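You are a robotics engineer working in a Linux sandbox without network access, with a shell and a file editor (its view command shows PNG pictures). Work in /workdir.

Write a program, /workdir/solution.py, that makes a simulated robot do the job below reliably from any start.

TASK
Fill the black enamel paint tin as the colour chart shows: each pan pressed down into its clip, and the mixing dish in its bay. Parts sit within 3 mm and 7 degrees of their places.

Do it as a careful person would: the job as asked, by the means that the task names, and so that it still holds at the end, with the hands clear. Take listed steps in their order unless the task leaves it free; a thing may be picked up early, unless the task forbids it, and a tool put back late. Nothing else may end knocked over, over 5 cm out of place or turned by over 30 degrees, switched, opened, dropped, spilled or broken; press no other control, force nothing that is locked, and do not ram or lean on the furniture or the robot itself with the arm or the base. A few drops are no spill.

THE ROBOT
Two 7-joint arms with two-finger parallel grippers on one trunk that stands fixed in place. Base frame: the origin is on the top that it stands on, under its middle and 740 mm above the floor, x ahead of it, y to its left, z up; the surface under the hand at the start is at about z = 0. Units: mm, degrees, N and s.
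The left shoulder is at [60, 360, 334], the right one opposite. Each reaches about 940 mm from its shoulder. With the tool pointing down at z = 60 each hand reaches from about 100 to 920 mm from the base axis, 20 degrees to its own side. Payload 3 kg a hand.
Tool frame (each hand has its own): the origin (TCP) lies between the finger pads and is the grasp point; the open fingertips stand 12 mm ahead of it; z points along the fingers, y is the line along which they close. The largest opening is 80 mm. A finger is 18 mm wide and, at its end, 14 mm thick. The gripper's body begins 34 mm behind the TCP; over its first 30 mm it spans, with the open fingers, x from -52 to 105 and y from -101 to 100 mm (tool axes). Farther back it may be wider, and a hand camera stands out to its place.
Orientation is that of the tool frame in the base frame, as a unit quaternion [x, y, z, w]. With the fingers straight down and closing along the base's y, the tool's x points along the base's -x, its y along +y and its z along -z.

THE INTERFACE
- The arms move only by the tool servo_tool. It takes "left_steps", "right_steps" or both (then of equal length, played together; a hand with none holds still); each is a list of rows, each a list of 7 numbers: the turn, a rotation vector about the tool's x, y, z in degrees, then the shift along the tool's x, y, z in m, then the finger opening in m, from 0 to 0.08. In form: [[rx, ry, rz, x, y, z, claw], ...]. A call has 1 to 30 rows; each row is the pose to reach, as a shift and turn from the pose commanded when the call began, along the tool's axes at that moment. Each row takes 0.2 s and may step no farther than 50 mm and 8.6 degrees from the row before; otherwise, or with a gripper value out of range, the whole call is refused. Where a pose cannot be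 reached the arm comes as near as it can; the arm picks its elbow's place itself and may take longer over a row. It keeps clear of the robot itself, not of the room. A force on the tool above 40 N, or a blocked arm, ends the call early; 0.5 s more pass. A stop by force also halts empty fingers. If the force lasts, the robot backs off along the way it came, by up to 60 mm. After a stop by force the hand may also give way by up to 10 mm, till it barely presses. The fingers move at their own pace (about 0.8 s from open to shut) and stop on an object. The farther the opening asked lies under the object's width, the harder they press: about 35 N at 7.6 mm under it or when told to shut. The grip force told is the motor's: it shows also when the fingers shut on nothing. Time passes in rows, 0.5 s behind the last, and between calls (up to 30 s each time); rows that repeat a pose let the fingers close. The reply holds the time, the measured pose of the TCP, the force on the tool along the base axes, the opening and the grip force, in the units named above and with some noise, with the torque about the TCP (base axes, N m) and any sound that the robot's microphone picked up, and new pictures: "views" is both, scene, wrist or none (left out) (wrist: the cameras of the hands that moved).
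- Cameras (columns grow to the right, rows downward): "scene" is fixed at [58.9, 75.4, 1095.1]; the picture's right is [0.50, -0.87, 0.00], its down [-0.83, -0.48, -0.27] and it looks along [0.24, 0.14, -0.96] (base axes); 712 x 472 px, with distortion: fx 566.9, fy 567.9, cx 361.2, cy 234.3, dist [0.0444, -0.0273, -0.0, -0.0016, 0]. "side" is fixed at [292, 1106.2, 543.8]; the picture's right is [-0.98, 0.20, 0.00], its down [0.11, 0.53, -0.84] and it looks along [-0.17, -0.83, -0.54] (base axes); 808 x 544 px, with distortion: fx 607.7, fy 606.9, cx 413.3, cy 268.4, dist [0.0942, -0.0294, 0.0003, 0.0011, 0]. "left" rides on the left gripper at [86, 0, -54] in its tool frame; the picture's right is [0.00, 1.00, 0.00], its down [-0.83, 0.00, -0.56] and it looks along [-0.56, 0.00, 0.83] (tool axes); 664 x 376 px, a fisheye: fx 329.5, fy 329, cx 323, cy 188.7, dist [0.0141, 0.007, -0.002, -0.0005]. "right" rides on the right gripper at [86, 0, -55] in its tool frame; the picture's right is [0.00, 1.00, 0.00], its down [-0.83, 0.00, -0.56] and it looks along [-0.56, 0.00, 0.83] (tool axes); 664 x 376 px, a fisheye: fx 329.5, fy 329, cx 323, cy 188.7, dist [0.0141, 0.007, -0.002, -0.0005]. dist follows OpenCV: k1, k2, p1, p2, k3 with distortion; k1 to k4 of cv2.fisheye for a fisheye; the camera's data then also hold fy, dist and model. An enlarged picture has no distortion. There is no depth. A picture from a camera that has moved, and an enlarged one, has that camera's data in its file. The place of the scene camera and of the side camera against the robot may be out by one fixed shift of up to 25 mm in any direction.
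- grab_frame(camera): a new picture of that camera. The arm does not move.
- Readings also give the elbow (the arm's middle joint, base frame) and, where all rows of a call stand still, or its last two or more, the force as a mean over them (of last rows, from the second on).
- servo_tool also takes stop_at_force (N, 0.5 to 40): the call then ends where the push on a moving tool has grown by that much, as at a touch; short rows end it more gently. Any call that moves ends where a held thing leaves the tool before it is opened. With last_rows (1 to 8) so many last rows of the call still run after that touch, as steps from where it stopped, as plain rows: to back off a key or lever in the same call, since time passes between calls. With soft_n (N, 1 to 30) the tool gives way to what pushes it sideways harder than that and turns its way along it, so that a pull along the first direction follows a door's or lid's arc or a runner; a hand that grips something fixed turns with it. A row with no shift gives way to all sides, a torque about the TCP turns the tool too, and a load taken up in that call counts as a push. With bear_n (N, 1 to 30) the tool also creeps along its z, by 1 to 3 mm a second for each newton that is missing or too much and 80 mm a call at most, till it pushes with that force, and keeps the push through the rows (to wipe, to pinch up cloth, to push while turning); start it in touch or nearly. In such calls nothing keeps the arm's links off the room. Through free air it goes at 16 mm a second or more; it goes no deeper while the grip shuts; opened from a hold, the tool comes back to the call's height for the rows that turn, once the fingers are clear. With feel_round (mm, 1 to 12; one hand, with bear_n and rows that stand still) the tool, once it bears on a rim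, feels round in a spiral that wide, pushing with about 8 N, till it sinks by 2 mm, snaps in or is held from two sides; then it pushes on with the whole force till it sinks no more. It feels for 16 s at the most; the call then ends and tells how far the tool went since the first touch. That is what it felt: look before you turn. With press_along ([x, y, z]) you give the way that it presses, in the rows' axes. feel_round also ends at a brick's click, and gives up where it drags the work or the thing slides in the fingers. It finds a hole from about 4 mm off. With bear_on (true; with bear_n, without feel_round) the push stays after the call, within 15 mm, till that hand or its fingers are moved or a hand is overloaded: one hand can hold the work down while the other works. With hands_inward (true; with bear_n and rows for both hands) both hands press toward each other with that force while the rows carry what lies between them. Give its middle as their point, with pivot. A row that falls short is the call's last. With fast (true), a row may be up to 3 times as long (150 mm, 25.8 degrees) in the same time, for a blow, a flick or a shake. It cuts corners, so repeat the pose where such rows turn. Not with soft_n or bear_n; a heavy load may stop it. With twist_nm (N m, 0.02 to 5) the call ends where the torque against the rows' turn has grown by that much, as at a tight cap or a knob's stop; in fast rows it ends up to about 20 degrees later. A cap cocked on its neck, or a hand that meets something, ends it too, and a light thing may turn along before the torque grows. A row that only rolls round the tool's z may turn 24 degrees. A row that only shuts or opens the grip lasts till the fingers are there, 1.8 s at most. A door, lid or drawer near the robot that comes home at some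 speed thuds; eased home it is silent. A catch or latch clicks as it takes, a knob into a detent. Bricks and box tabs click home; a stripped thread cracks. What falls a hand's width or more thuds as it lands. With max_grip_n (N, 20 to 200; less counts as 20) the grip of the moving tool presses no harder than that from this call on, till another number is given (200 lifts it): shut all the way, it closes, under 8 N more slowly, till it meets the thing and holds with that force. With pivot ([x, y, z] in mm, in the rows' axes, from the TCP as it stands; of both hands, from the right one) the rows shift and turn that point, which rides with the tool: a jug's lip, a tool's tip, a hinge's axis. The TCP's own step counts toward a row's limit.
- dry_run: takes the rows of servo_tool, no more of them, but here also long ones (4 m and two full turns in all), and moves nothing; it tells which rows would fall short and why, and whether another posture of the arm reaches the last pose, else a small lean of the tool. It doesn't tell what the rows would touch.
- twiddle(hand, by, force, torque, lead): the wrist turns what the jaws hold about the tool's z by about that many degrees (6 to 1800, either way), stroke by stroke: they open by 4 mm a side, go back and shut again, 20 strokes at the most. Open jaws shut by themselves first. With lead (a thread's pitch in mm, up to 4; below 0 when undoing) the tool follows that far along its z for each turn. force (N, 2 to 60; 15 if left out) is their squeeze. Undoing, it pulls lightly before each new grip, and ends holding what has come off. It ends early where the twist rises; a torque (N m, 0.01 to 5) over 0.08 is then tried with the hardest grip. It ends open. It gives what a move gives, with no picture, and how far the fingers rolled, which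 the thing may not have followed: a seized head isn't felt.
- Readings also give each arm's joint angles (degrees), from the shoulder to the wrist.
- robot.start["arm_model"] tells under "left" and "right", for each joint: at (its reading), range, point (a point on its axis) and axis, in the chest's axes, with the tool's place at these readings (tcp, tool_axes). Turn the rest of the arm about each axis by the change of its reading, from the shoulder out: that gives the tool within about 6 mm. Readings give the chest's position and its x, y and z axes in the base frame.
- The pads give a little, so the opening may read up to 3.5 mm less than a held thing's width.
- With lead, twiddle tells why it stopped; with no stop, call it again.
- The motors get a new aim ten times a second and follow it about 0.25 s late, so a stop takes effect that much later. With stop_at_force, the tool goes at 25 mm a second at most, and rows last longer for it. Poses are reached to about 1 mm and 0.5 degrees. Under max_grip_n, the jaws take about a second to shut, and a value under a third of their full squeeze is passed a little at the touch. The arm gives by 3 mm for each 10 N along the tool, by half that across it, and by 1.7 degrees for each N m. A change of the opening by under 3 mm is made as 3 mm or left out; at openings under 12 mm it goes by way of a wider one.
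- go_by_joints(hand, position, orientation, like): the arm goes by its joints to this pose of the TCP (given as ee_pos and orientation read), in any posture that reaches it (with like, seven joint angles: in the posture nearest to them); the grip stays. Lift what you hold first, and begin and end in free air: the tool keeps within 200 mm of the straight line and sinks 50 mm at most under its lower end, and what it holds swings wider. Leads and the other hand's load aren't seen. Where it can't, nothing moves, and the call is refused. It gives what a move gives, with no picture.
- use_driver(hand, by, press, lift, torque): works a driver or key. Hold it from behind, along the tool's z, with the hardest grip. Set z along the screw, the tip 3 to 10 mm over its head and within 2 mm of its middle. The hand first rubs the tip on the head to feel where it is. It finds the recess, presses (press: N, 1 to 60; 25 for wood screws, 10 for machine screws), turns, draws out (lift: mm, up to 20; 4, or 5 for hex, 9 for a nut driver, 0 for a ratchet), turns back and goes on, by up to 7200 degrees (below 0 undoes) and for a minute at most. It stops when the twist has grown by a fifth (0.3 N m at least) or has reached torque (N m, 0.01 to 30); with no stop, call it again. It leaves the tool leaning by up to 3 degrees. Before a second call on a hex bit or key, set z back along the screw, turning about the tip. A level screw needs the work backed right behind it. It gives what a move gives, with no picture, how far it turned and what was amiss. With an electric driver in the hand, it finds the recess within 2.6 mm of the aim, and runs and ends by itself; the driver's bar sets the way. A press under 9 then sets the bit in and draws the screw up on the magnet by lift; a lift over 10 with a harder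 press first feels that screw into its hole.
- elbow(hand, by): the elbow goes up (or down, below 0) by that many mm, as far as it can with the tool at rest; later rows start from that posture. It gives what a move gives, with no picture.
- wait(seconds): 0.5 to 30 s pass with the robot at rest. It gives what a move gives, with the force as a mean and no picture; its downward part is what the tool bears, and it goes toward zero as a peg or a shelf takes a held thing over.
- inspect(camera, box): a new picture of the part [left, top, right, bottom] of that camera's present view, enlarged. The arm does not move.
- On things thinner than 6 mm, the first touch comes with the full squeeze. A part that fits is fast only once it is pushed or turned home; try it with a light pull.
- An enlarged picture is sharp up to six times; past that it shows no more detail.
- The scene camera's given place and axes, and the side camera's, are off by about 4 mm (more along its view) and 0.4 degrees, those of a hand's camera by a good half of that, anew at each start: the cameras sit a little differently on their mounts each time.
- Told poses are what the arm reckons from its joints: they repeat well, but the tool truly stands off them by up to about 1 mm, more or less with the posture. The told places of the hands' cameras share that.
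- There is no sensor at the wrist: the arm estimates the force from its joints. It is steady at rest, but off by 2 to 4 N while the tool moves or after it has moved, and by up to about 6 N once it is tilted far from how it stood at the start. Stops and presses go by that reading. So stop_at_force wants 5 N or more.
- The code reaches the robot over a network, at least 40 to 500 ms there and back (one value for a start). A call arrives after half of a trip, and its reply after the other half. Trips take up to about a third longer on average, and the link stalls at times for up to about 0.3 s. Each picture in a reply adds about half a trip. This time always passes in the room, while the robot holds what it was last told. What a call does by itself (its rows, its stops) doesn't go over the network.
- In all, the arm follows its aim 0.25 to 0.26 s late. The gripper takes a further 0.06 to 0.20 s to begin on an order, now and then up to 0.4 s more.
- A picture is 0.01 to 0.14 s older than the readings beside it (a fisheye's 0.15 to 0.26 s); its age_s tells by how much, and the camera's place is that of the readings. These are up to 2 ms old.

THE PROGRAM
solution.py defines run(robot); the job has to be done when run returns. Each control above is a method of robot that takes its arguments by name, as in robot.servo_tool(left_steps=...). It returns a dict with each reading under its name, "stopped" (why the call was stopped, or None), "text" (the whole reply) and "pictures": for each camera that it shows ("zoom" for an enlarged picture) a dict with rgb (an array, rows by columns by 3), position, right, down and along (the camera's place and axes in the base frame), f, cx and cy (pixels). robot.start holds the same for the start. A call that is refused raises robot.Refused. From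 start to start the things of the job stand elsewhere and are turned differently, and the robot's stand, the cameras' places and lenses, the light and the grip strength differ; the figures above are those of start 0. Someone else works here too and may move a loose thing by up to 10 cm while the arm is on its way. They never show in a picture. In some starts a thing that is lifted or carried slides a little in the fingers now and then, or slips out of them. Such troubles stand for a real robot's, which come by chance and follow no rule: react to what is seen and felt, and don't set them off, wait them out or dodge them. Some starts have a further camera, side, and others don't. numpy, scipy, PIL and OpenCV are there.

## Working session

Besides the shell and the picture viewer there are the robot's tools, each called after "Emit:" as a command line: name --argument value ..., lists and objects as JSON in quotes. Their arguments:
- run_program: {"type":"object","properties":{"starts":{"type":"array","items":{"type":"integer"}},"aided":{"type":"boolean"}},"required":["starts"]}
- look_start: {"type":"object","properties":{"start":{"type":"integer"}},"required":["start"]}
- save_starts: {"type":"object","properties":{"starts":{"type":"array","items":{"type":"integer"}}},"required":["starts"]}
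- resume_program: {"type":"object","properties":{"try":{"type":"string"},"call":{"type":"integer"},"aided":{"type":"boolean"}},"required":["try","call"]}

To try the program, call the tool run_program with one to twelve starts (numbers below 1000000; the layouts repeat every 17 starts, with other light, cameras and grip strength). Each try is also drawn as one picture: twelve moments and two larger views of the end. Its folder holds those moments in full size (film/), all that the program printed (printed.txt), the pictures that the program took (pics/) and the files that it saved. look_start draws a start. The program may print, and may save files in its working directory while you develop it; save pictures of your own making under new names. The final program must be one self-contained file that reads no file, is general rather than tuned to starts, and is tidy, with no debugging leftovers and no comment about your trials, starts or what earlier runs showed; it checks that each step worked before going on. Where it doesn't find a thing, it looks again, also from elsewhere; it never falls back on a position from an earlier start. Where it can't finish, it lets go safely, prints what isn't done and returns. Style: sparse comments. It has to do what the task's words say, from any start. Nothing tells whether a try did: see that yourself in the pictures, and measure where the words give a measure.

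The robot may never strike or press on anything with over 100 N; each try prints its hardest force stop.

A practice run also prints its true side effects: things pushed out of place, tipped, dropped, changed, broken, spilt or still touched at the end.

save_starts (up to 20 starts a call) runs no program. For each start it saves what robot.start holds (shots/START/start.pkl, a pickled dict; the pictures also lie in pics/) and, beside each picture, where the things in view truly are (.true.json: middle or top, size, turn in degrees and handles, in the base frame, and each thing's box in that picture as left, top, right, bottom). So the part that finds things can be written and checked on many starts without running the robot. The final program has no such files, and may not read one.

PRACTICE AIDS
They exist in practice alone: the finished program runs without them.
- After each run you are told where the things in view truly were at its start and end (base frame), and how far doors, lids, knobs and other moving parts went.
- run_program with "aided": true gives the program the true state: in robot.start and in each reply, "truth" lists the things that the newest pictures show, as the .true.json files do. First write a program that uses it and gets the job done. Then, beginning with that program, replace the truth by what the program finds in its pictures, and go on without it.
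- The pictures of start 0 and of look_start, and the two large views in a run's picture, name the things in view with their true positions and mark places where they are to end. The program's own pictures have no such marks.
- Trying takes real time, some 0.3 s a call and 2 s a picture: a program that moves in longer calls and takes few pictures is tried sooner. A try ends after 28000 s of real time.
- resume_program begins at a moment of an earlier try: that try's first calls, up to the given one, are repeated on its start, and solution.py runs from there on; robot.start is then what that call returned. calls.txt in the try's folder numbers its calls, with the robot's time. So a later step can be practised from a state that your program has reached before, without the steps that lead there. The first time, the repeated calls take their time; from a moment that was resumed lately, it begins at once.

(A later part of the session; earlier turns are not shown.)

```bash
cd /workdir && cat src/60_hand.py src/70_bench.py
```

```text
# ---------------------------------------------------------------- driving a hand

LENS = np.array([86.0, 0.0, -54.0])
PARK = np.array([0, -35, 0, 105, 0, 110, -45.0])


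class Trouble(Exception):
    """A step did not work; the job looks again and goes on."""


class Hand:
    def __init__(self, robot, room, name):
        self.robot, self.room, self.name, self.arm = robot, room, name, room.arms[name]
        self.note(robot.start)
        self.aim, self.asked = self.tool, 80.0
        self.part = self.held = self.span = None
        self.camera = robot.start['pictures'].get(name) or robot.grab_frame(camera=name)['pictures'][name]
        view = View(self.camera)
        self.mount = self.tool.inverse() @ Pose(view.origin, view.axes)
        self.lens_shift = np.zeros(3)

    def note(self, reply):
        self.tool = Pose(np.array(reply[self.name + '_ee_pos'], float),
                         Rotation.from_quat(reply[self.name + '_orientation']).as_matrix())
        self.width = reply[self.name + '_gripper_width']
        self.joints = self.room.joints[self.name] = np.array(reply[self.name + '_joint angles'], float)
        log('   ', round(reply['time'], 1), self.name[0], self.tool.centre.round(2), 'w', self.width, 'q', *np.int32(self.joints), 'F', reply[self.name + '_ft_force'], reply['stopped'] or '', reply.get('sound') or '')
        return reply['stopped']

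    def rows(self, goal, step):
        change = self.aim.inverse() @ goal
        twist = Rotation.from_matrix(change.R).as_rotvec(degrees=True)
        count = int(np.clip(np.ceil(max(norm(change.centre) / step, norm(twist) / 5)), 1, 27))
        return [np.r_[twist * k / count, change.centre * k / count / 1000, self.asked / 1000].tolist()
                for k in range(1, count + 1)]

    def reaches(self, goal):
        text = self.robot.dry_run(**{self.name + '_steps': self.rows(goal, 15)})['text']
        if 'fall short' in text: log('dry', text[-200:])
        return 'fall short' not in text

    def glide(self, goal, step=10.0, hold=0, **options):
        """A straight move; gives the reason where it was stopped."""
        rows = self.rows(goal, step)
        stopped = self.note(self.robot.servo_tool(**{self.name + '_steps': rows + rows[-1:] * hold}, **options))
        if stopped:
            way = goal.centre - self.aim.centre
            goal = goal.moved(way * ((self.tool.centre - goal.centre) @ way) / max(way @ way, 1e-6))
        self.aim = self.tool if stopped and 'now the measured' in stopped else goal
        return stopped

    def move(self, goal, step=10.0, **options):
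        if stopped := self.glide(goal, step, **options):
            raise Trouble(f'the {self.name} hand was stopped: {stopped}')

    def back_off(self, goal, step=10.0):
        if self.glide(goal, step):
            self.move(goal, step / 2)

    def grip(self, opening):
        if abs(opening - self.asked) > 0.1 or abs(opening - self.width) > 1.5:
            self.asked = opening
            self.glide(self.aim)

    def holds(self):
        return self.width > self.asked + 3

    def load(self):
        """Points on the underside of the held part."""
        if self.part is not None:
            points = self.held(sheet(np.zeros(3), self.part.size[:2], self.part.size[0] / 2).reshape(-1, 3))
            return np.c_[points, np.full(len(points), 2.0)]

    def travel(self, goal):
        """Goes to a posture by a clear way; tells whether it got there."""
        path = self.room.route(self.arm, self.joints, np.array(goal, float), self.width, self.load())
        if path is None: log('no route', self.name, self.joints.round(), np.round(goal))
        for stop in path or ():
            hops = int(np.abs((stop - self.joints) * [1, 1, 1, 1, 0.7, 0.7, 0.3]).max() / 55) + 1
            if not all(self.hop(q) for q in np.linspace(self.joints, stop, hops + 1)[1:]):
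                self.room.refused.append((self.name, goal))
                return False
        return path is not None

    def hop(self, q, splits=2):
        goal = Pose(*(values[0] for values in self.arm.tool(q)))
        try:
            reply = self.robot.go_by_joints(hand=self.name, position=goal.centre.tolist(), like=q.tolist(),
                                            orientation=Rotation.from_matrix(goal.R).as_quat().tolist())
        except self.robot.Refused as refusal:
            log('refused', self.name, q.round(), 'from', self.joints.round(), splits)
            return splits > 0 and self.hop((self.joints + q) / 2, splits - 1) and self.hop(q, splits - 1)
        stopped = self.note(reply)
        self.aim = self.tool if stopped else goal
        if stopped:
            raise Trouble(f'the {self.name} arm was stopped: {stopped}')
        return True

    def park(self):
        return np.abs(self.joints - PARK).max() < 8 or self.travel(PARK)

    def picture(self, points=None):
        """A picture of the hand's camera, enlarged to the given points if there are any."""
        if points is None:
            picture = self.robot.grab_frame(camera=self.name)['pictures'][self.name]
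        else:
            whole, lens = View(self.camera), self.tool @ self.mount
            whole.origin, whole.axes = lens(lens.R.T @ self.tool.R @ self.lens_shift), lens.R
            at = whole.pixels(points).reshape(-1, 2)
            low = np.clip(at.min(0), 0, whole.size - 40)
            box = np.r_[low, np.clip(at.max(0), low + 40, whole.size)]
            picture = self.robot.inspect(camera=self.name, box=[int(side) for side in box])['pictures']['zoom']
        view = View(picture, self.tool.R @ self.lens_shift)
        view.tool = self.tool
        finger = np.array([[x, y + self.width / 2, z] for x in (-5, 0, 5) for z in range(8, -36, -4)
                           for y in np.array([5, 8, 12]) + np.clip(-0.7 * (z + 5), 0, 12)], float)
        finger = self.tool(np.concatenate([finger, finger * [1, -1, 1]]))
        view.hide(np.concatenate([np.c_[finger, np.full(len(finger), 6)], self.room.robot_balls()]))
        keep(self, view, picture)
        return view

    def calibrate(self, views):
        """Finds where the camera truly sits from the finger pads in its pictures, and corrects them."""
        own = []
        for view in views:
            if view.fisheye is not None:
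                own.append(copy(view))
                own[-1].origin, own[-1].axes = view.tool.local(view.origin), view.tool.R.T @ view.axes
                own[-1].hidden = 0 * view.hidden
        pose = Pose(np.zeros(3), np.eye(3))
        for spread, finest in ((6, 1), (2, 0.1)):
            pose, _ = pads(self.width).fit(own, pose, spread * np.eye(3), [], finest=finest)
        self.lens_shift -= pose.centre
        log('lens', self.name, self.lens_shift.round(2))
        for view in views:
            view.origin = view.origin - view.tool.R @ pose.centre

    def face(self, spot, distances=(380, 440, 500), slants=(0, 12, 24, 36), yaws=range(0, 360, 30)):
        """Brings the camera to where it shows a spot; tells whether it got there."""
        options = list(product(distances, slants, yaws))
        distance, slant, _ = np.array(options, float).T
        axes = np.array([pointing_down(yaw, 24 - tilt) for _, tilt, yaw in options])
        sight = np.array([turn('z', yaw) @ turn('y', -tilt) @ -UP for _, tilt, yaw in options]) * distance[:, None]
        q, index = self.arm.postures(spot - sight - axes @ LENS, axes)
        cost = self.arm.strain(q) + (slant / 3 + distance / 30)[index] + np.abs(q - self.joints).max(1) / 30
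        tries = 0
        for k in np.argsort(cost):
            line = spot - sight[index[k]] * np.linspace(0.07, 0.92, 20)[None, :, None]
            if (not self.room.was_refused(self.arm, q[k]) and not self.room.shadowed(self.arm, q[[k]], line)[0]
                    and (np.ravel(self.room.clearance(self.arm, q[[k]], self.width, self.load())) > [10, -15]).all()):
                if self.travel(q[k]):
                    return True
                if (tries := tries + 1) == 4:
                    break
        return False


# ---------------------------------------------------------------- what lies where

SPOTS = {'right': [(490, 60), (490, -170), (400, -400), (230, -400), (290, -170), (90, -170), (100, 40), (80, 190),
                   (290, 60)],
         'left': [(80, 530), (80, 740), (290, 740), (490, 740), (490, 520), (290, 520), (290, 290), (490, 290)]}


class Bench:
    """Keeps track of the tin, the chart and the loose parts."""

    def __init__(self, robot):
        chest = np.array(robot.start['chest position'])
        self.room = Room({name: Arm(name, robot.start['arm_model'][name], chest) for name in SPOTS})
        self.hands = {name: Hand(robot, self.room, name) for name in SPOTS}
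        self.hand = self.hands['right']
        self.clutter = Clutter()
        self.tin = self.chart = None
        self.looks = 0
        self.loose, self.filled, self.wholes, self.area = [], set(), [], []

    def use(self, hand):
        self.hand = hand
        if not self.hands[self.room.mate(hand.arm).name].park():
            raise Trouble('the idle arm could not make way')
        return hand

    def place(self, index):
        return Pose(self.tin(PLACES[index]), self.tin.R)

    def refresh(self):
        """Tells the planner where the things are now."""
        solids = self.room.solids
        for key in [key for key in solids if isinstance(key, Part)]:
            del solids[key]
        solids.update({part: [part.pose.solid(part.size, margin=0.5)] for part in self.loose})
        if self.tin:
            solids['tin'] = [self.tin.solid((263, 124, 21.5), rounding=8)]
            solids['lid'] = [self.tin.solid((264, 125, 21.5), (0, 125, 0), rounding=8)]
        if self.chart:
            ridge = self.chart[0]([0, 297, 0])
            back = Pose(ridge, turn('z', yaw_of(self.chart[0].R)) @ turn('x', -59.5))
            solids['chart'] = [Solid(self.chart[0]([0, 148.5, 0]), (420, 297, 3), self.chart[0].R, margin=3),
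                               Solid(back([0, 148.5, 0]), (420, 297, 3), back.R, margin=8)]

    def view_spot(self, hand, spot, size=320, **options):
        """A whole and an enlarged picture from above a spot."""
        spot = np.array([*spot[:2], 10.0])
        if not hand.face(spot, **options):
            log('no view', spot)
            return []
        return [hand.picture(), hand.picture(sheet(spot, (size, size), size / 2, turn('z', yaw_of(hand.tool.R))))]

    def read_chart(self, hand, y):
        if hand.face(np.array([560, y, 120.0]), (430,), (40, 50), (-15, 0, 15)):
            found = find_chart(hand.picture())
            log('chart', found and (found[0].centre.round(), round(found[2], 2)))
            if found and (not self.chart or found[2] > self.chart[2]):
                self.chart = found

    def aside(self, spot, distance):
        """A place near a spot, in another direction each time."""
        self.looks += 1
        return np.r_[spot[:2], 0] + turn('z', 137 * self.looks)[:, 0] * distance

    def survey(self, scatter):
        """Looks over the whole bench with both hands, staying high above what is not yet known."""
        self.room.solids['unseen'] = [Solid((500, 0, 80), (1200, 3000, 160)), Solid((750, 0, 145), (500, 3000, 290))]
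        for hand in self.hands.values():
            if hand.aim.centre[2] < 365:
                hand.glide(Pose(np.array([min(hand.aim.centre[0], 440), hand.aim.centre[1], 370]), hand.aim.R), 40)
        views = []
        for name, y in (('right', 30), ('left', 330)):
            hand = self.use(self.hands[name])
            own = [view for spot in SPOTS[name] for view in self.view_spot(hand, self.aside(spot, scatter))]
            hand.calibrate(own)
            views += own
            self.read_chart(hand, y + scatter)
        for y in (180, 480, -120, 260, 100):
            if not self.chart or self.chart[2] < 0.55:
                self.read_chart(self.use(self.hands['left' if y > 100 else 'right']), y + scatter)
        self.study(views)

    def study(self, views):
        wholes, zooms = views[::2], views[1::2]
        self.wholes += wholes
        self.track_tin(views)
        self.loose = []
        for view in zooms:
            self.clutter.add_rims(view)
            self.take_in(view, view.slide(view.origin + view.axes[:, 2], 10), 420)
        self.area += [part.pose.centre for part in self.loose]
        self.area += list(self.tin(PLACES)) if self.tin else []
        self.map_clutter()

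    def track_tin(self, views):
        """Takes the tin's pose from pairs of pictures, if they show it elsewhere than known."""
        score, tin = find_tin(views[::2])
        log('find tin', round(score, 2), tin and tin.centre.round(1))
        if score > (0.45 if self.tin else 0.35):
            tin = TIN.settle(views, Pose(tin.centre * [1, 1, 0], tin.R), 3, 1.5)[0]
            if not self.tin or norm(tin(PLACES) - self.tin(PLACES)).max() > 8:
                log('TIN', tin.centre.round(1), round(yaw_of(tin.R), 1))
                self.tin = tin

    def is_inside(self, spots, margin=0.0):
        """Whether places lie amid the things seen, and so on the bench."""
        sides = ConvexHull(np.array(self.area)[:, :2], qhull_options='QJ').equations
        return (spots[..., :2] @ sides[:, :2].T + sides[:, 2]).max(-1) < margin

    def map_clutter(self):
        self.refresh()
        if self.chart and self.tin:
            solids = self.room.solids
            solids.pop('unseen', None)
            flat = [solid for key in solids.keys() - {'chart', 'bases'} for solid in solids[key] if max(solid.half) < 200]
            self.clutter.carve(self.wholes, flat, solids['chart'])
            self.clutter.update()
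            self.room.clutter = self.clutter

    def take_in(self, view, spot, size, afresh=False):
        """Adds the parts that a picture shows; afresh, it also drops those that it should show and doesn't."""
        found = find_pans(view, spot, size)
        score, dish = find_dish(view, spot, size)
        if score > 0.62:
            found.append(Part(dish, blur=blur_at(view, dish)))
        found = [part for part in found if not any(self.is_at(part, index) for index in self.filled)]
        for old in self.loose[:]:
            same = [new for new in found if new.size is old.size and norm(new.pose.centre - old.pose.centre) < 14]
            if same and not afresh and old.blur < same[0].blur:
                found.remove(same[0])
            elif same or (afresh and np.abs(old.pose.centre - spot)[:2].max() < size / 2 - 20
                          and view.sees(sheet(old.pose(12 * UP), old.size[:2] + 12, 4, old.pose.R)).all()
                          and not self.measure(view, old, 3)):
                self.loose.remove(old)
        self.loose += found
        self.refresh()

    def seated(self):
        return [self.place(index).solid(DISH_SIZE if index == BAY else PAN_SIZE + [1, 1, 0]) for index in self.filled]

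    def measure(self, view, part, shift):
        """Fits a part anew near where it is known to lie; tells whether it is there."""
        others = [other.pose.solid(other.size) for other in self.loose if other is not part]
        pose, _ = part.shape.settle([view], part.pose, shift, 8, 0, others, 0.8)
        pose, met = part.shape.settle([view], pose, 1.5, 2, 7, others, 0.1)
        level = min((0, TRAY), key=lambda level: abs(level - pose.centre[2]))
        log('sight', part.pose.centre.round(1), pose.centre.round(2), round(yaw_of(pose.R), 1), len(met), met.mean().round(2))
        if len(met) < 0.55 * len(part.shape.sign) or met.mean() < 0.55:
            return False
        if abs(level - pose.centre[2]) < 2.5:
            pose, _ = part.shape.settle([view], Pose(view.slide(pose(12 * UP), level + 12) - 12 * UP, pose.R), 1, 1, 0, others, 0.1)
        part.pose, part.blur = pose, blur_at(view, pose)
        return True

    def sight(self, hand, part):
        """Measures a part from close by, and its neighbours with it."""
        view = hand.picture(sheet(part.pose(12 * UP), part.size[:2] + 50, 10, part.pose.R))
        if not self.measure(view, part, 7):
            raise Trouble('the part is not where it was')
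        for other in self.loose:
            if other is not part and norm(other.pose.centre - part.pose.centre) < 60:
                self.measure(view, other, 4)
        self.refresh()

    def sight_tin(self, hand, index):
        view = hand.picture(sheet(self.place(index).centre, (100, 130), 10, self.tin.R))
        covers = self.seated() + [(hand.tool @ hand.held).solid(hand.part.size + 2)]
        tin, met = TIN.settle([view], self.tin, 4, 1.5, 0, covers, 0.1)
        log('tin', tin.centre.round(2), round(yaw_of(tin.R), 2), len(met), met.mean().round(2))
        moved = norm(tin(PLACES[index]) - self.tin(PLACES[index])) > 4.8 or norm(tin.R[:, 0] - self.tin.R[:, 0]) > 0.03
        if fits := len(met) > 5 and met.mean() > 0.36:
            self.tin = tin
            self.refresh()
        if moved or not fits:
            raise Trouble('the tin is not where it was')

    def sight_held(self, hand):
        """Finds whether the part has slid in the fingers."""
        pose, shape = hand.tool @ hand.held, DISH if hand.part.colour is None else HELD_PAN
        view = hand.picture(sheet(pose(6 * UP), hand.part.size[:2] + 25, 5, pose.R))
        view.hidden &= hand.part.colour is None
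        top, closing = Pose(pose(12 * UP), pose.R), hand.tool.R[:, 1]
        sight = (top.centre - view.origin) / norm(top.centre - view.origin)
        shifts = np.array([np.cross(sight, closing), sight])
        near, met = shape.fit([view], pose, [*shifts, closing], [2 * closing], finest=0.1)
        fits = [shape.fit([view], Pose(top.centre - 12 * R[:, 2], R), [*5 * shifts, closing], [7 * closing], finest=0.1)
                for R in Rotation.from_rotvec(np.outer((0, -12, 12, -24, 24), closing), degrees=True).as_matrix() @ pose.R]
        far, best = max(fits, key=lambda fit: fit[1].sum())
        def show(p): return (hand.tool.R.T @ (p.centre - pose.centre)).round(1), round(Rotation.from_matrix(p.R @ pose.R.T).as_rotvec(degrees=True) @ closing, 1)
        log('held', *show(near), met.mean().round(2), *show(far), best.mean().round(2), 'SLID' * int(best.mean() > met.mean() + 0.08))
        if best.mean() > met.mean() + 0.08:
            hand.held = hand.tool.inverse() @ far

    def look_about(self, spot, hand=None):
        """Looks anew at the things round a spot; gives the enlarged picture."""
        first = hand or self.hand
        for hand in sorted(self.hands.values(), key=lambda hand: hand is not first):
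            if views := self.view_spot(self.use(hand), self.aside(spot, 20), 300, distances=(300, 360, 420)):
                self.track_tin(views)
                self.take_in(views[1], spot, 300, afresh=True)
                return views[1]
            if hand.part:
                break
        return None

    def lacking(self):
        return len(self.wanted()) + len(self.filled) < len(PLACES)

    def search(self):
        for name, spots in SPOTS.items():
            for spot in spots:
                if self.lacking():
                    self.look_about(self.aside(spot, 50), self.hands[name])
        self.map_clutter()

    def check(self):
        """Looks at the filled tin and gives the places where the right part is not seen."""
        faults = set(self.filled)
        for _ in range(3):
            view = faults and self.look_about(self.tin.centre)
            if view:
                faults &= self.faults(view)
        return faults

    def faults(self, view):
        tin = TIN.settle([view], self.tin, 4, 1.5, 0, self.seated())[0]
        seats = {index: Pose(tin(PLACES[index]), tin.R) for index in sorted(self.filled)}
        pans = [index for index in seats if index != BAY and view.sees(seats[index](PAN.middle)).all()]
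        faults = set(seats)
        if pans:
            paints = [paint_of(view, PAN.settle([view], seats[index], 1.5, 2)[0]) for index in pans]
            gaps = colour_gaps(paints, self.chart[1][pans])
            log('check', gaps.diagonal().round(2), (gaps.argmin(1) == np.arange(len(pans))).all())
            faults -= {pans[i] for i, j in zip(*linear_sum_assignment(gaps ** 2)) if i == j and gaps[i, j] < 0.25}
        if BAY in seats:
            dish, met = DISH.settle([view], seats[BAY], 3, 3)
            log('check dish', seats[BAY].local(dish.centre).round(1), len(met), met.mean().round(2))
            if len(met) > 20 and met.mean() > 0.45 and norm(dish.centre - seats[BAY].centre) < 3:
                faults.remove(BAY)
        return faults

    def is_at(self, part, index):
        return (part.colour is None) == (index == BAY) and norm(self.place(index).local(part.pose.centre)[:2]) < 9

    def wanted(self):
        """The loose parts by their places in the tin."""
        pans = [part for part in self.loose if part.colour is not None]
        empty = [index for index in range(BAY) if index not in self.filled]
        parts = {BAY: part for part in self.loose if part.colour is None and BAY not in self.filled}
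        if pans and empty:
            gaps = colour_gaps([pan.colour for pan in pans], self.chart[1][empty]).clip(max=0.3) ** 2
            parts.update({empty[j]: pans[i] for i, j in zip(*linear_sum_assignment(gaps)) if gaps[i, j] < 0.2 ** 2})
        return dict(sorted(parts.items()))
```

```bash
cd /workdir && cat src/80_plan.py src/90_job.py
```

```text
# ---------------------------------------------------------------- choosing grasps

DEPTH = 5.2
PAD = sheet(np.array([0, 0, 2.7]), (18, 19), 0.5, turn('x', 90)).reshape(-1, 3)
LENGTHWISE, ACROSS, ANY_WAY = (0, 180), (90, 270), (0, 90, 180, 270)
ASKEW = tuple(spin + skew for spin in LENGTHWISE for skew in (-15, 15, 45, 60, 75, 105, 120, 135))
EASY, LEANING = (0, 10), (0, 10, -10, 20, -20, 30, 40, 50)


@dataclass(frozen=True)
class Grasp:
    """Spin 0 and 180 close along the part's length; the shift is toward the hand's back; depth 0 is a touch on top."""
    spin: float
    lean: float
    shift: float = 0.0
    depth: float = DEPTH

    def tool(self, part, pose):
        yaw = yaw_of(pose.R) + self.spin
        R = pointing_down(yaw, self.lean)
        pad = PAD @ R.T
        low = pad[:, 2].min()
        middle = pad[pad[:, 2] <= low + max(self.depth, 0.3)].mean(0) * [1, 1, 0]
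        height = part.size[2] - self.depth - low
        return Pose(pose.centre - middle + height * UP + turn('z', yaw)[:, 0] * self.shift, R)

    def opening(self, part):
        return part.span(self.spin) + 4 if self.depth else 0

    def cost(self):
        skew = wrap(self.spin, 90) if self.depth else 0
        return (self.lean / 12) ** 2 + np.sqrt(3 * abs(self.shift)) + (6 + (skew / 15) ** 2 if skew else 0)


def grasps(spins, leans, shifts=(0,), depth=DEPTH):
    return [Grasp(*option, depth) for option in product(spins, leans, shifts)]


def hover(tool):
    return tool.moved(12 * UP - 30 * tool.R[:, 2])


@dataclass
class Reach:
    cost: float
    choice: object
    posture: np.ndarray


def by_cost(reaches):
    return sorted(reaches, key=lambda reach: reach.cost)


class Planner:
    def __init__(self, bench):
        self.bench, self.room = bench, bench.room
        self.failures = []

    def follow(self, hand, tools, q, opening, ignore):
        """Follows the poses from the given postures; gives the new ones and their two clearances."""
        near, ok = hand.arm.solve(np.array([t.centre for t in tools]), np.array([t.R for t in tools]), q, 25, 0.3)
        gap, spare = self.room.clearance(hand.arm, near, opening, ignore=ignore, other=PARK)
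        return near, np.where(ok & (np.abs(near - q).max(1) < 35), gap, -1), spare

    def reaches(self, hand, tools, opening, ignore):
        """The postures from which the hand can come down to each pose, best first."""
        room, loosely = self.room, (*ignore, 'bases')
        hovers, lenses = [hover(tool) for tool in tools], np.array([tool(LENS) for tool in tools])
        near_base = room.hand_gaps(tools, opening, ignore) < 0
        fit = np.flatnonzero((room.hand_gaps(tools, opening, loosely) > 0) & (room.hand_gaps(hovers, opening, ignore) > 0)
                             & np.all([base.distance(lenses) > 0.5 for base in room.solids['bases']], 0))
        if not len(fit):
            return []
        q, index = hand.arm.postures([tools[k].centre for k in fit], [tools[k].R for k in fit])
        index, gap, strain = fit[index], np.full(len(q), 30.0), hand.arm.strain(q)
        for poses in (tools, [tool.moved(12 * UP) for tool in tools], hovers):
            q, index, gap, strain = (values[gap > 0] for values in (q, index, gap, strain))
            if not len(q):
                return []
            q, here, spare = self.follow(hand, [poses[k] for k in index], q, opening, ignore if poses is hovers else loosely)
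            gap = np.minimum(gap, here)
        failed = [sum(name == hand.name and norm(tools[k].centre - old.centre) < 10
                      and norm((tools[k].R - old.R).ravel()) < 0.4 for name, old in self.failures) for k in index]
        cost = (np.maximum(strain, hand.arm.strain(q)) + 14 * np.exp(-gap / 2) + np.abs(q - hand.joints).max(1) / 60
                + 10 * near_base[index] - spare.clip(max=0) / 2 + 15 * np.array(failed))
        return by_cost(Reach(cost[k], index[k], q[k]) for k in np.flatnonzero(gap > 0)
                       if not room.was_refused(hand.arm, q[k]))

    def picks(self, hand, part, options, pose=None):
        """The same for grasps of a part, where it lies or in another pose."""
        found = []
        for opening in {grasp.opening(part) for grasp in options}:
            alike = [grasp for grasp in options if grasp.opening(part) == opening]
            tools = [grasp.tool(part, pose or part.pose) for grasp in alike]
            found += [Reach(reach.cost + alike[reach.choice].cost(), alike[reach.choice], reach.posture)
                      for reach in self.reaches(hand, tools, opening, (part,))]
        return by_cost(found)

    def direct(self, hand, part, index, options, pose=None):
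        """Picks after which the same grasp can put the part in its place."""
        picks = self.picks(hand, part, options, pose)
        ways = list({Grasp(spin, pick.choice.lean, pick.choice.shift) for pick in picks for spin in LENGTHWISE})
        tools = [way.tool(part, self.bench.place(index)) for way in ways]
        ends = {}
        for reach in self.reaches(hand, tools, part.span(0) + 5, ('tin',))[::-1] if ways else ():
            ends[ways[reach.choice].lean, ways[reach.choice].shift] = reach.cost
        return by_cost(Reach(pick.cost + ends[key], pick.choice, pick.posture) for pick in picks
                       if (key := (pick.choice.lean, pick.choice.shift)) in ends)

    def free(self, part, centres):
        """How far each place on the bench is from everything but the part itself."""
        points = centres * [1, 1, 0] + 6 * UP
        gaps = [solid.distance(points) for key, solids in self.room.solids.items() if key not in (part, 'bases')
                for solid in solids]
        return np.min(gaps + [self.bench.clutter.distance(points)], 0)

    def landings(self, part, near):
        """Open places amid the work to put a part down, the nearest first."""
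        spots = sheet(np.array([300, 150, 0.0]), (360, 800), 20).reshape(-1, 3)
        spots = spots[self.bench.is_inside(spots) & (self.free(part, spots) > part.size[1] / 2 + 22)]
        while len(spots):
            spot = spots[np.argmin(norm(spots - near) - 2 * self.free(part, spots).clip(max=70))]
            spots = spots[norm(spots - spot) > 70]
            yield spot

    def staged(self, hand, part, index, grasp, limit):
        """A pose to put the part down in with this grasp, from which it can go straight to its place."""
        for spot in islice(self.landings(part, (part.pose.centre + self.bench.place(index).centre) / 2), 12):
            poses = [Pose(spot, turn('z', yaw)) for yaw in range(0, 360, 45)]
            reaches = self.reaches(hand, [grasp.tool(part, pose) for pose in poses], grasp.opening(part) + 1, (part,))
            good = list(dict.fromkeys(reach.choice for reach in reaches if reach.cost < limit))
            for choice, taker in product(good[:3], self.bench.hands.values()):
                picks = self.direct(taker, part, index, grasps(LENGTHWISE, LEANING), poses[choice])
                if picks and picks[0].cost < limit + 5:
                    return poses[choice]
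        return None

    def pulls(self, part):
        """Straight ways over the bench to where the part can be grasped, the shortest first."""
        edge = part.pose(sheet(np.zeros(3), part.size[:2], part.size[0] / 4).reshape(-1, 3))
        now = self.free(part, edge).min()
        for distance in (15, 30, 50, 75, 105):
            found = []
            for way in (turn('z', yaw)[:, 0] * distance for yaw in range(0, 360, 30)):
                gaps = self.free(part, edge + np.linspace(0.1, 1, 10)[:, None, None] * way).min(1)
                if gaps.min() > min(now - 0.5, 3) and self.bench.is_inside(part.pose.centre + way, 25):
                    found += [Reach(picks[0].cost, way, None) for hand in self.bench.hands.values()
                              if (picks := self.picks(hand, part, grasps(ANY_WAY, LEANING), part.pose.moved(way)))]
            yield from (pull.choice for pull in by_cost(found)[:3] if pull.cost < 20)

    def any_picks(self, hand, part):
        """Every way to take a part up, also askew or off its middle."""
        leans = (*LEANING, 55)
        if part.colour is None:
            return self.picks(hand, part, grasps(LENGTHWISE, leans) + grasps(ACROSS, leans, range(-36, 37, 12)))
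        return self.picks(hand, part, grasps(ANY_WAY, leans, (0, -4, 4)) + grasps(ASKEW, (0, 20, 40, 50, 55), (0, 4)))

    def slide(self, hands, part, limit):
        """A hand, its ways to press on a pan's top, and the way to draw the pan."""
        options = grasps(range(0, 360, 15), (0, 20, -20, 40), depth=0)
        holds = {hand: [pick for pick in self.picks(hand, part, options)[:20] if pick.cost < limit] for hand in hands}
        for way in self.pulls(part) if any(holds.values()) else ():
            for hand in hands:
                if found := [pick for pick in holds[hand] if self.can_draw(hand, part, pick, way)]:
                    return hand, found, way
        return None

    def can_draw(self, hand, part, pick, way):
        tool, q = pick.choice.tool(part, part.pose), pick.posture[None]
        stops = [tool.moved(way * share) for share in np.linspace(0, 1, int(norm(way) / 20) + 2)]
        for stop in stops + [hover(stops[-1])]:
            q, gap, _ = self.follow(hand, [stop], q, pick.choice.opening(part), (part, 'bases'))
            if gap[0] <= 0:
                return False
        return True


# ---------------------------------------------------------------- the job

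NAMES = 'lemon orange scarlet rose violet cobalt sky teal lime forest ochre sienna maroon grey black white dish'.split()
NUDGES = [(0, 0), (0, 0), (0.9, 0), (-0.9, 0), (0, 1.2), (0, -1.2), (1.8, 0), (-1.8, 0)]


class Job:
    def __init__(self, robot):
        self.bench = Bench(robot)
        self.planner = Planner(self.bench)
        self.attempt = None

    def approach(self, hand, reaches):
        self.bench.use(hand)
        for reach in reaches[:6]:
            if not self.bench.room.was_refused(hand.arm, reach.posture) and hand.travel(reach.posture):
                return reach.choice
        raise Trouble('there is no way to get there')

    def has_room(self, hand, tool, opening, ignore):
        return self.bench.room.hand_gaps([tool], opening, (ignore, 'bases'))[0] > -0.3 and hand.reaches(tool)

    def come_down(self, hand, part, picks):
        """Goes over a part, measures it and gives the tool's pose for the grasp."""
        opening = picks[0].choice.opening(part)
        hand.grip(opening)
        self.attempt = (hand.name, picks[0].choice.tool(part, part.pose))
        grasp = self.approach(hand, [pick for pick in picks if pick.choice.opening(part) == opening])
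        self.attempt = (hand.name, grasp.tool(part, part.pose))
        self.bench.sight(hand, part)
        for shift in (0, 1.5, -1.5):
            tool = replace(grasp, shift=grasp.shift + shift).tool(part, part.pose)
            if self.has_room(hand, tool, opening, part):
                hand.move(tool.moved(12 * UP), hold=1)
                return tool
        raise Trouble('there is no room for the fingers')

    def close(self, hand, part, tool, span):
        hand.grip(max(span - 8, 0) if span < norm(part.size[:2]) else 10)
        if not hand.holds() or hand.width > span + 1.5:
            hand.grip(span + 4)
            raise Trouble('the fingers did not close on the part')
        hand.part, hand.held, hand.span = part, tool.inverse() @ part.pose, span

    def pick(self, hand, part, picks):
        tool = self.come_down(hand, part, picks)
        hand.move(tool, 2, hold=1, stop_at_force=7)
        self.close(hand, part, tool, part.span(picks[0].choice.spin))
        self.bench.loose.remove(part)
        self.bench.refresh()
        self.lift(hand, tool)

    def lift(self, hand, tool):
        hand.back_off(tool.moved(14 * UP), 4)
        hand.move(hover(tool))
        if hand.part and not hand.holds():
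            raise Trouble('the part was lost')

    def carry(self, hand, poses, ignore=()):
        """Takes the held part over one of the poses and tells which."""
        tools = [pose @ hand.held.inverse() for pose in poses]
        choice = self.approach(hand, self.planner.reaches(hand, tools, hand.span + 5, ignore))
        self.attempt = (hand.name, tools[choice])
        if not hand.holds():
            raise Trouble('the part was lost')
        return choice

    def release(self, hand):
        """Eases off any push, lets go and lifts the fingers clear."""
        rest = Pose(hand.aim.centre * [1, 1, 0] + hand.tool.centre[2] * UP, hand.aim.R)
        if rest.centre[2] > hand.aim.centre[2] + 1:
            hand.back_off(rest, 3)
        hand.grip(hand.span + 5)
        part, hand.part = hand.part, None
        part.pose = hand.tool @ hand.held
        hand.back_off(rest.moved(12 * UP), 4)
        return rest

    def insert(self, hand, index):
        bench, part = self.bench, hand.part
        spin = LENGTHWISE[self.carry(hand, [bench.place(index).moved(spin=spin) for spin in LENGTHWISE], ('tin',))]
        for nudge in NUDGES:
            bench.sight_tin(hand, index)
            bench.sight_held(hand)
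            seat = bench.place(index)
            tool = seat.moved(seat.R[:, :2] @ nudge, spin) @ hand.held.inverse()
            if not self.has_room(hand, tool, hand.span, 'tin'):
                raise Trouble('the place is out of reach')
            if self.lower(hand, tool, (8,) if index == BAY else (8, 20)) < (2 if index == BAY else 3.3):
                rest = self.release(hand)
                if index == BAY or self.press(hand, seat):
                    bench.filled.add(index)
                    return self.lift(hand, tool)
                hand.grip(hand.span + 5)
                hand.move(rest.moved(14 * UP))
                hand.move(rest, 2, stop_at_force=7)
                self.close(hand, part, rest, hand.span)
            self.lift(hand, tool.moved(3 * UP))
        raise Trouble('the part does not go in')

    def lower(self, hand, tool, forces):
        """Takes the held part down into its place and tells how far above it stays."""
        hand.move(tool.moved(17 * UP), hold=2)
        for force in forces:
            hand.glide(tool.moved(-0.4 * force * UP), 1.2 if force < 10 else 0.8, stop_at_force=force)
            height = hand.tool.centre[2] - tool.centre[2]
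            log('seat', force, (hand.tool.centre - tool.centre).round(2))
            if not hand.holds():
                raise Trouble('the part was lost')
            if height > 8.5:
                raise Trouble('something lies in the place')
            if height < 1.5:
                break
        return height

    def press(self, hand, seat):
        """Presses a pan home with a fingertip on each end, and tells whether it is down."""
        hand.grip(16)
        if hand.holds():
            return False
        pad = PAD @ hand.aim.R.T
        tip = pad[pad[:, 2] < pad[:, 2].min() + 0.6].mean(0)
        touch = Pose(seat(12 * UP) - [*tip[:2], pad[:, 2].min()], hand.aim.R)
        hand.move(touch.moved(5 * UP), 4)
        for force in (24, 34):
            hand.glide(touch.moved(-0.5 * force * UP), 0.8, stop_at_force=force)
            height = hand.tool.centre[2] - touch.centre[2]
            log('press', force, (hand.tool.centre - touch.centre).round(2))
            if height < 1.2:
                break
        hand.back_off(touch.moved(7 * UP), 4)
        if height < -3:
            raise Trouble('the pan is not in its place')
        return height < 1.9

    def set_down(self, hand, poses):
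        part, askew = hand.part, hand.span == norm(hand.part.size[:2])
        tool = poses[self.carry(hand, poses)] @ hand.held.inverse()
        if not hand.reaches(tool):
            raise Trouble('the spot is out of reach')
        hand.move(tool.moved(16 * UP))
        hand.glide(tool.moved(-5 * UP), 1.5, stop_at_force=6)
        if hand.tool.centre[2] - tool.centre[2] > TRAY + 5:
            raise Trouble('something is in the way')
        rest = self.release(hand)
        part.pose = Pose(part.pose.centre, turn('z', yaw_of(part.pose.R)))
        self.bench.loose.append(part)
        self.bench.refresh()
        self.lift(hand, rest)
        if askew:
            self.bench.look_about(part.pose.centre)

    def slide(self, hand, part, picks, way):
        """Draws a pan out of a tight spot under the shut fingertips."""
        tool = self.come_down(hand, part, picks)
        if not hand.glide(tool.moved(-4 * UP), 1, stop_at_force=5):
            raise Trouble('the pan was not under the fingers')
        touch = Pose(tool.centre * [1, 1, 0] + (hand.tool.centre[2] - 2) * UP, tool.R)
        hand.move(touch, 1)
        hand.move(touch.moved(way), 2, hold=2)
        part.pose = part.pose.moved(way)
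        self.bench.refresh()
        self.lift(hand, touch.moved(way))

    def fit_directly(self, hands, parts, options, limit):
        for hand, (index, part) in product(hands, parts.items()):
            picks = self.planner.direct(hand, part, index, options)
            if picks and picks[0].cost < limit:
                log('== direct', index, hand.name, picks[0].choice, round(picks[0].cost), part.pose.centre.round(1))
                self.pick(hand, part, picks)
                self.insert(hand, index)
                return True
        return False

    def bring_out(self, hands, index, part, limit):
        """Moves a part to where it is easier to take."""
        found = [(picks, hand) for hand in hands if (picks := self.planner.any_picks(hand, part))]
        for picks, hand in sorted(found, key=lambda pair: pair[0][0].cost):
            grasp = picks[0].choice
            if picks[0].cost < limit and (pose := self.planner.staged(hand, part, index, grasp, min(limit, 60))):
                log('== stage', index, hand.name, grasp, round(picks[0].cost), part.pose.centre.round(1), pose.centre)
                self.pick(hand, part, [pick for pick in picks if pick.choice.lean == grasp.lean])
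                self.set_down(hand, [pose, pose.moved(spin=180)])
                return True
        if index != BAY and (plan := self.planner.slide(hands, part, limit + 5)):
            hand, picks, way = plan
            log('== slide', index, hand.name, picks[0].choice, round(picks[0].cost), part.pose.centre.round(1), way)
            self.slide(hand, part, picks, way)
            return True
        return False

    def advance(self, parts):
        """Does the easiest thing that brings one of the parts on; tells whether there was any."""
        hands = sorted(self.bench.hands.values(), key=lambda hand: hand is not self.bench.hand)
        return (self.fit_directly(hands, parts, grasps(LENGTHWISE, EASY), 20)
                or self.fit_directly(hands, parts, grasps(LENGTHWISE, LEANING), 26)
                or any(self.fit_directly(hands, parts, grasps(LENGTHWISE, LEANING, (0, -3, 3)), limit + 12)
                       or any(self.bring_out(hands, *item, limit) for item in parts.items())
                       for limit in (25, 45, 80, 130)))

    def recover(self):
        """Lifts the hand, looks at where it was and puts down what it still holds."""
        bench, hand = self.bench, self.bench.hand
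        spot = hand.tool.centre
        if spot[2] < 48:
            hand.back_off(hand.tool.moved(14 * UP), 4)
            hand.glide(hover(hand.aim.moved(-6 * UP)))
        if not hand.holds():
            hand.part = None
        if bench.room.clutter:
            bench.look_about(spot)
        if hand.part:
            landings = list(islice(self.planner.landings(hand.part, bench.aside(spot, 100)), 5))
            self.set_down(hand, [Pose(landing, turn('z', yaw)) for landing in landings for yaw in range(0, 360, 45)])

    def step(self):
        """Does the next thing; tells whether there was any."""
        bench = self.bench
        if not bench.room.clutter:
            return False
        parts = bench.wanted()
        return any(self.advance(group) for group in ({index: part for index, part in parts.items() if index != BAY},
                                                     {index: part for index, part in parts.items() if index == BAY}) if group)

    def rethink(self, attempt):
        """Looks again for whatever is missing or could not be reached."""
        bench = self.bench
        if not bench.room.clutter:
            return bench.survey(40 * attempt)
        for part in bench.wanted().values():
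            bench.look_about(part.pose.centre)
        bench.search()
        bench.room.refused.clear()

    def work(self):
        bench, idle, troubles, troubled = self.bench, 0, 0, False
        for _ in range(150):
            try:
                if troubled:
                    self.recover()
                    troubled = False
                if len(bench.filled) == len(PLACES) or idle == 6:
                    return bench.check()
                if not self.step():
                    idle += 1
                    self.rethink(idle - 1)
            except Trouble as trouble:
                log('TROUBLE', trouble)
                self.planner.failures += [self.attempt] * bool(self.attempt)
                self.attempt, troubled = None, True
                if too_many(): break
        return set()

    def let_go(self):
        """Lowers whatever a hand still holds till it touches, and takes both hands away."""
        for hand in self.bench.hands.values():
            with suppress(Trouble):
                if hand.part and hand.holds():
                    for _ in range(12):
                        if hand.glide(hand.aim.moved(-50 * UP), 2, stop_at_force=6):
                            break
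                    self.lift(hand, self.release(hand))
        for hand in self.bench.hands.values():
            with suppress(Trouble):
                hand.park()


def run(robot):
    job = Job(robot)
    try:
        doubtful = job.work()
    finally:
        job.let_go()
    missing = [name for index, name in enumerate(NAMES) if index not in job.bench.filled]
    if missing:
        print('Not in the tin:', ', '.join(missing))
    if doubtful:
        print('Put in, but not seen as the chart shows:', ', '.join(NAMES[index] for index in sorted(doubtful)))
    if not missing and not doubtful:
        print('The tin is filled as the chart shows.')
```

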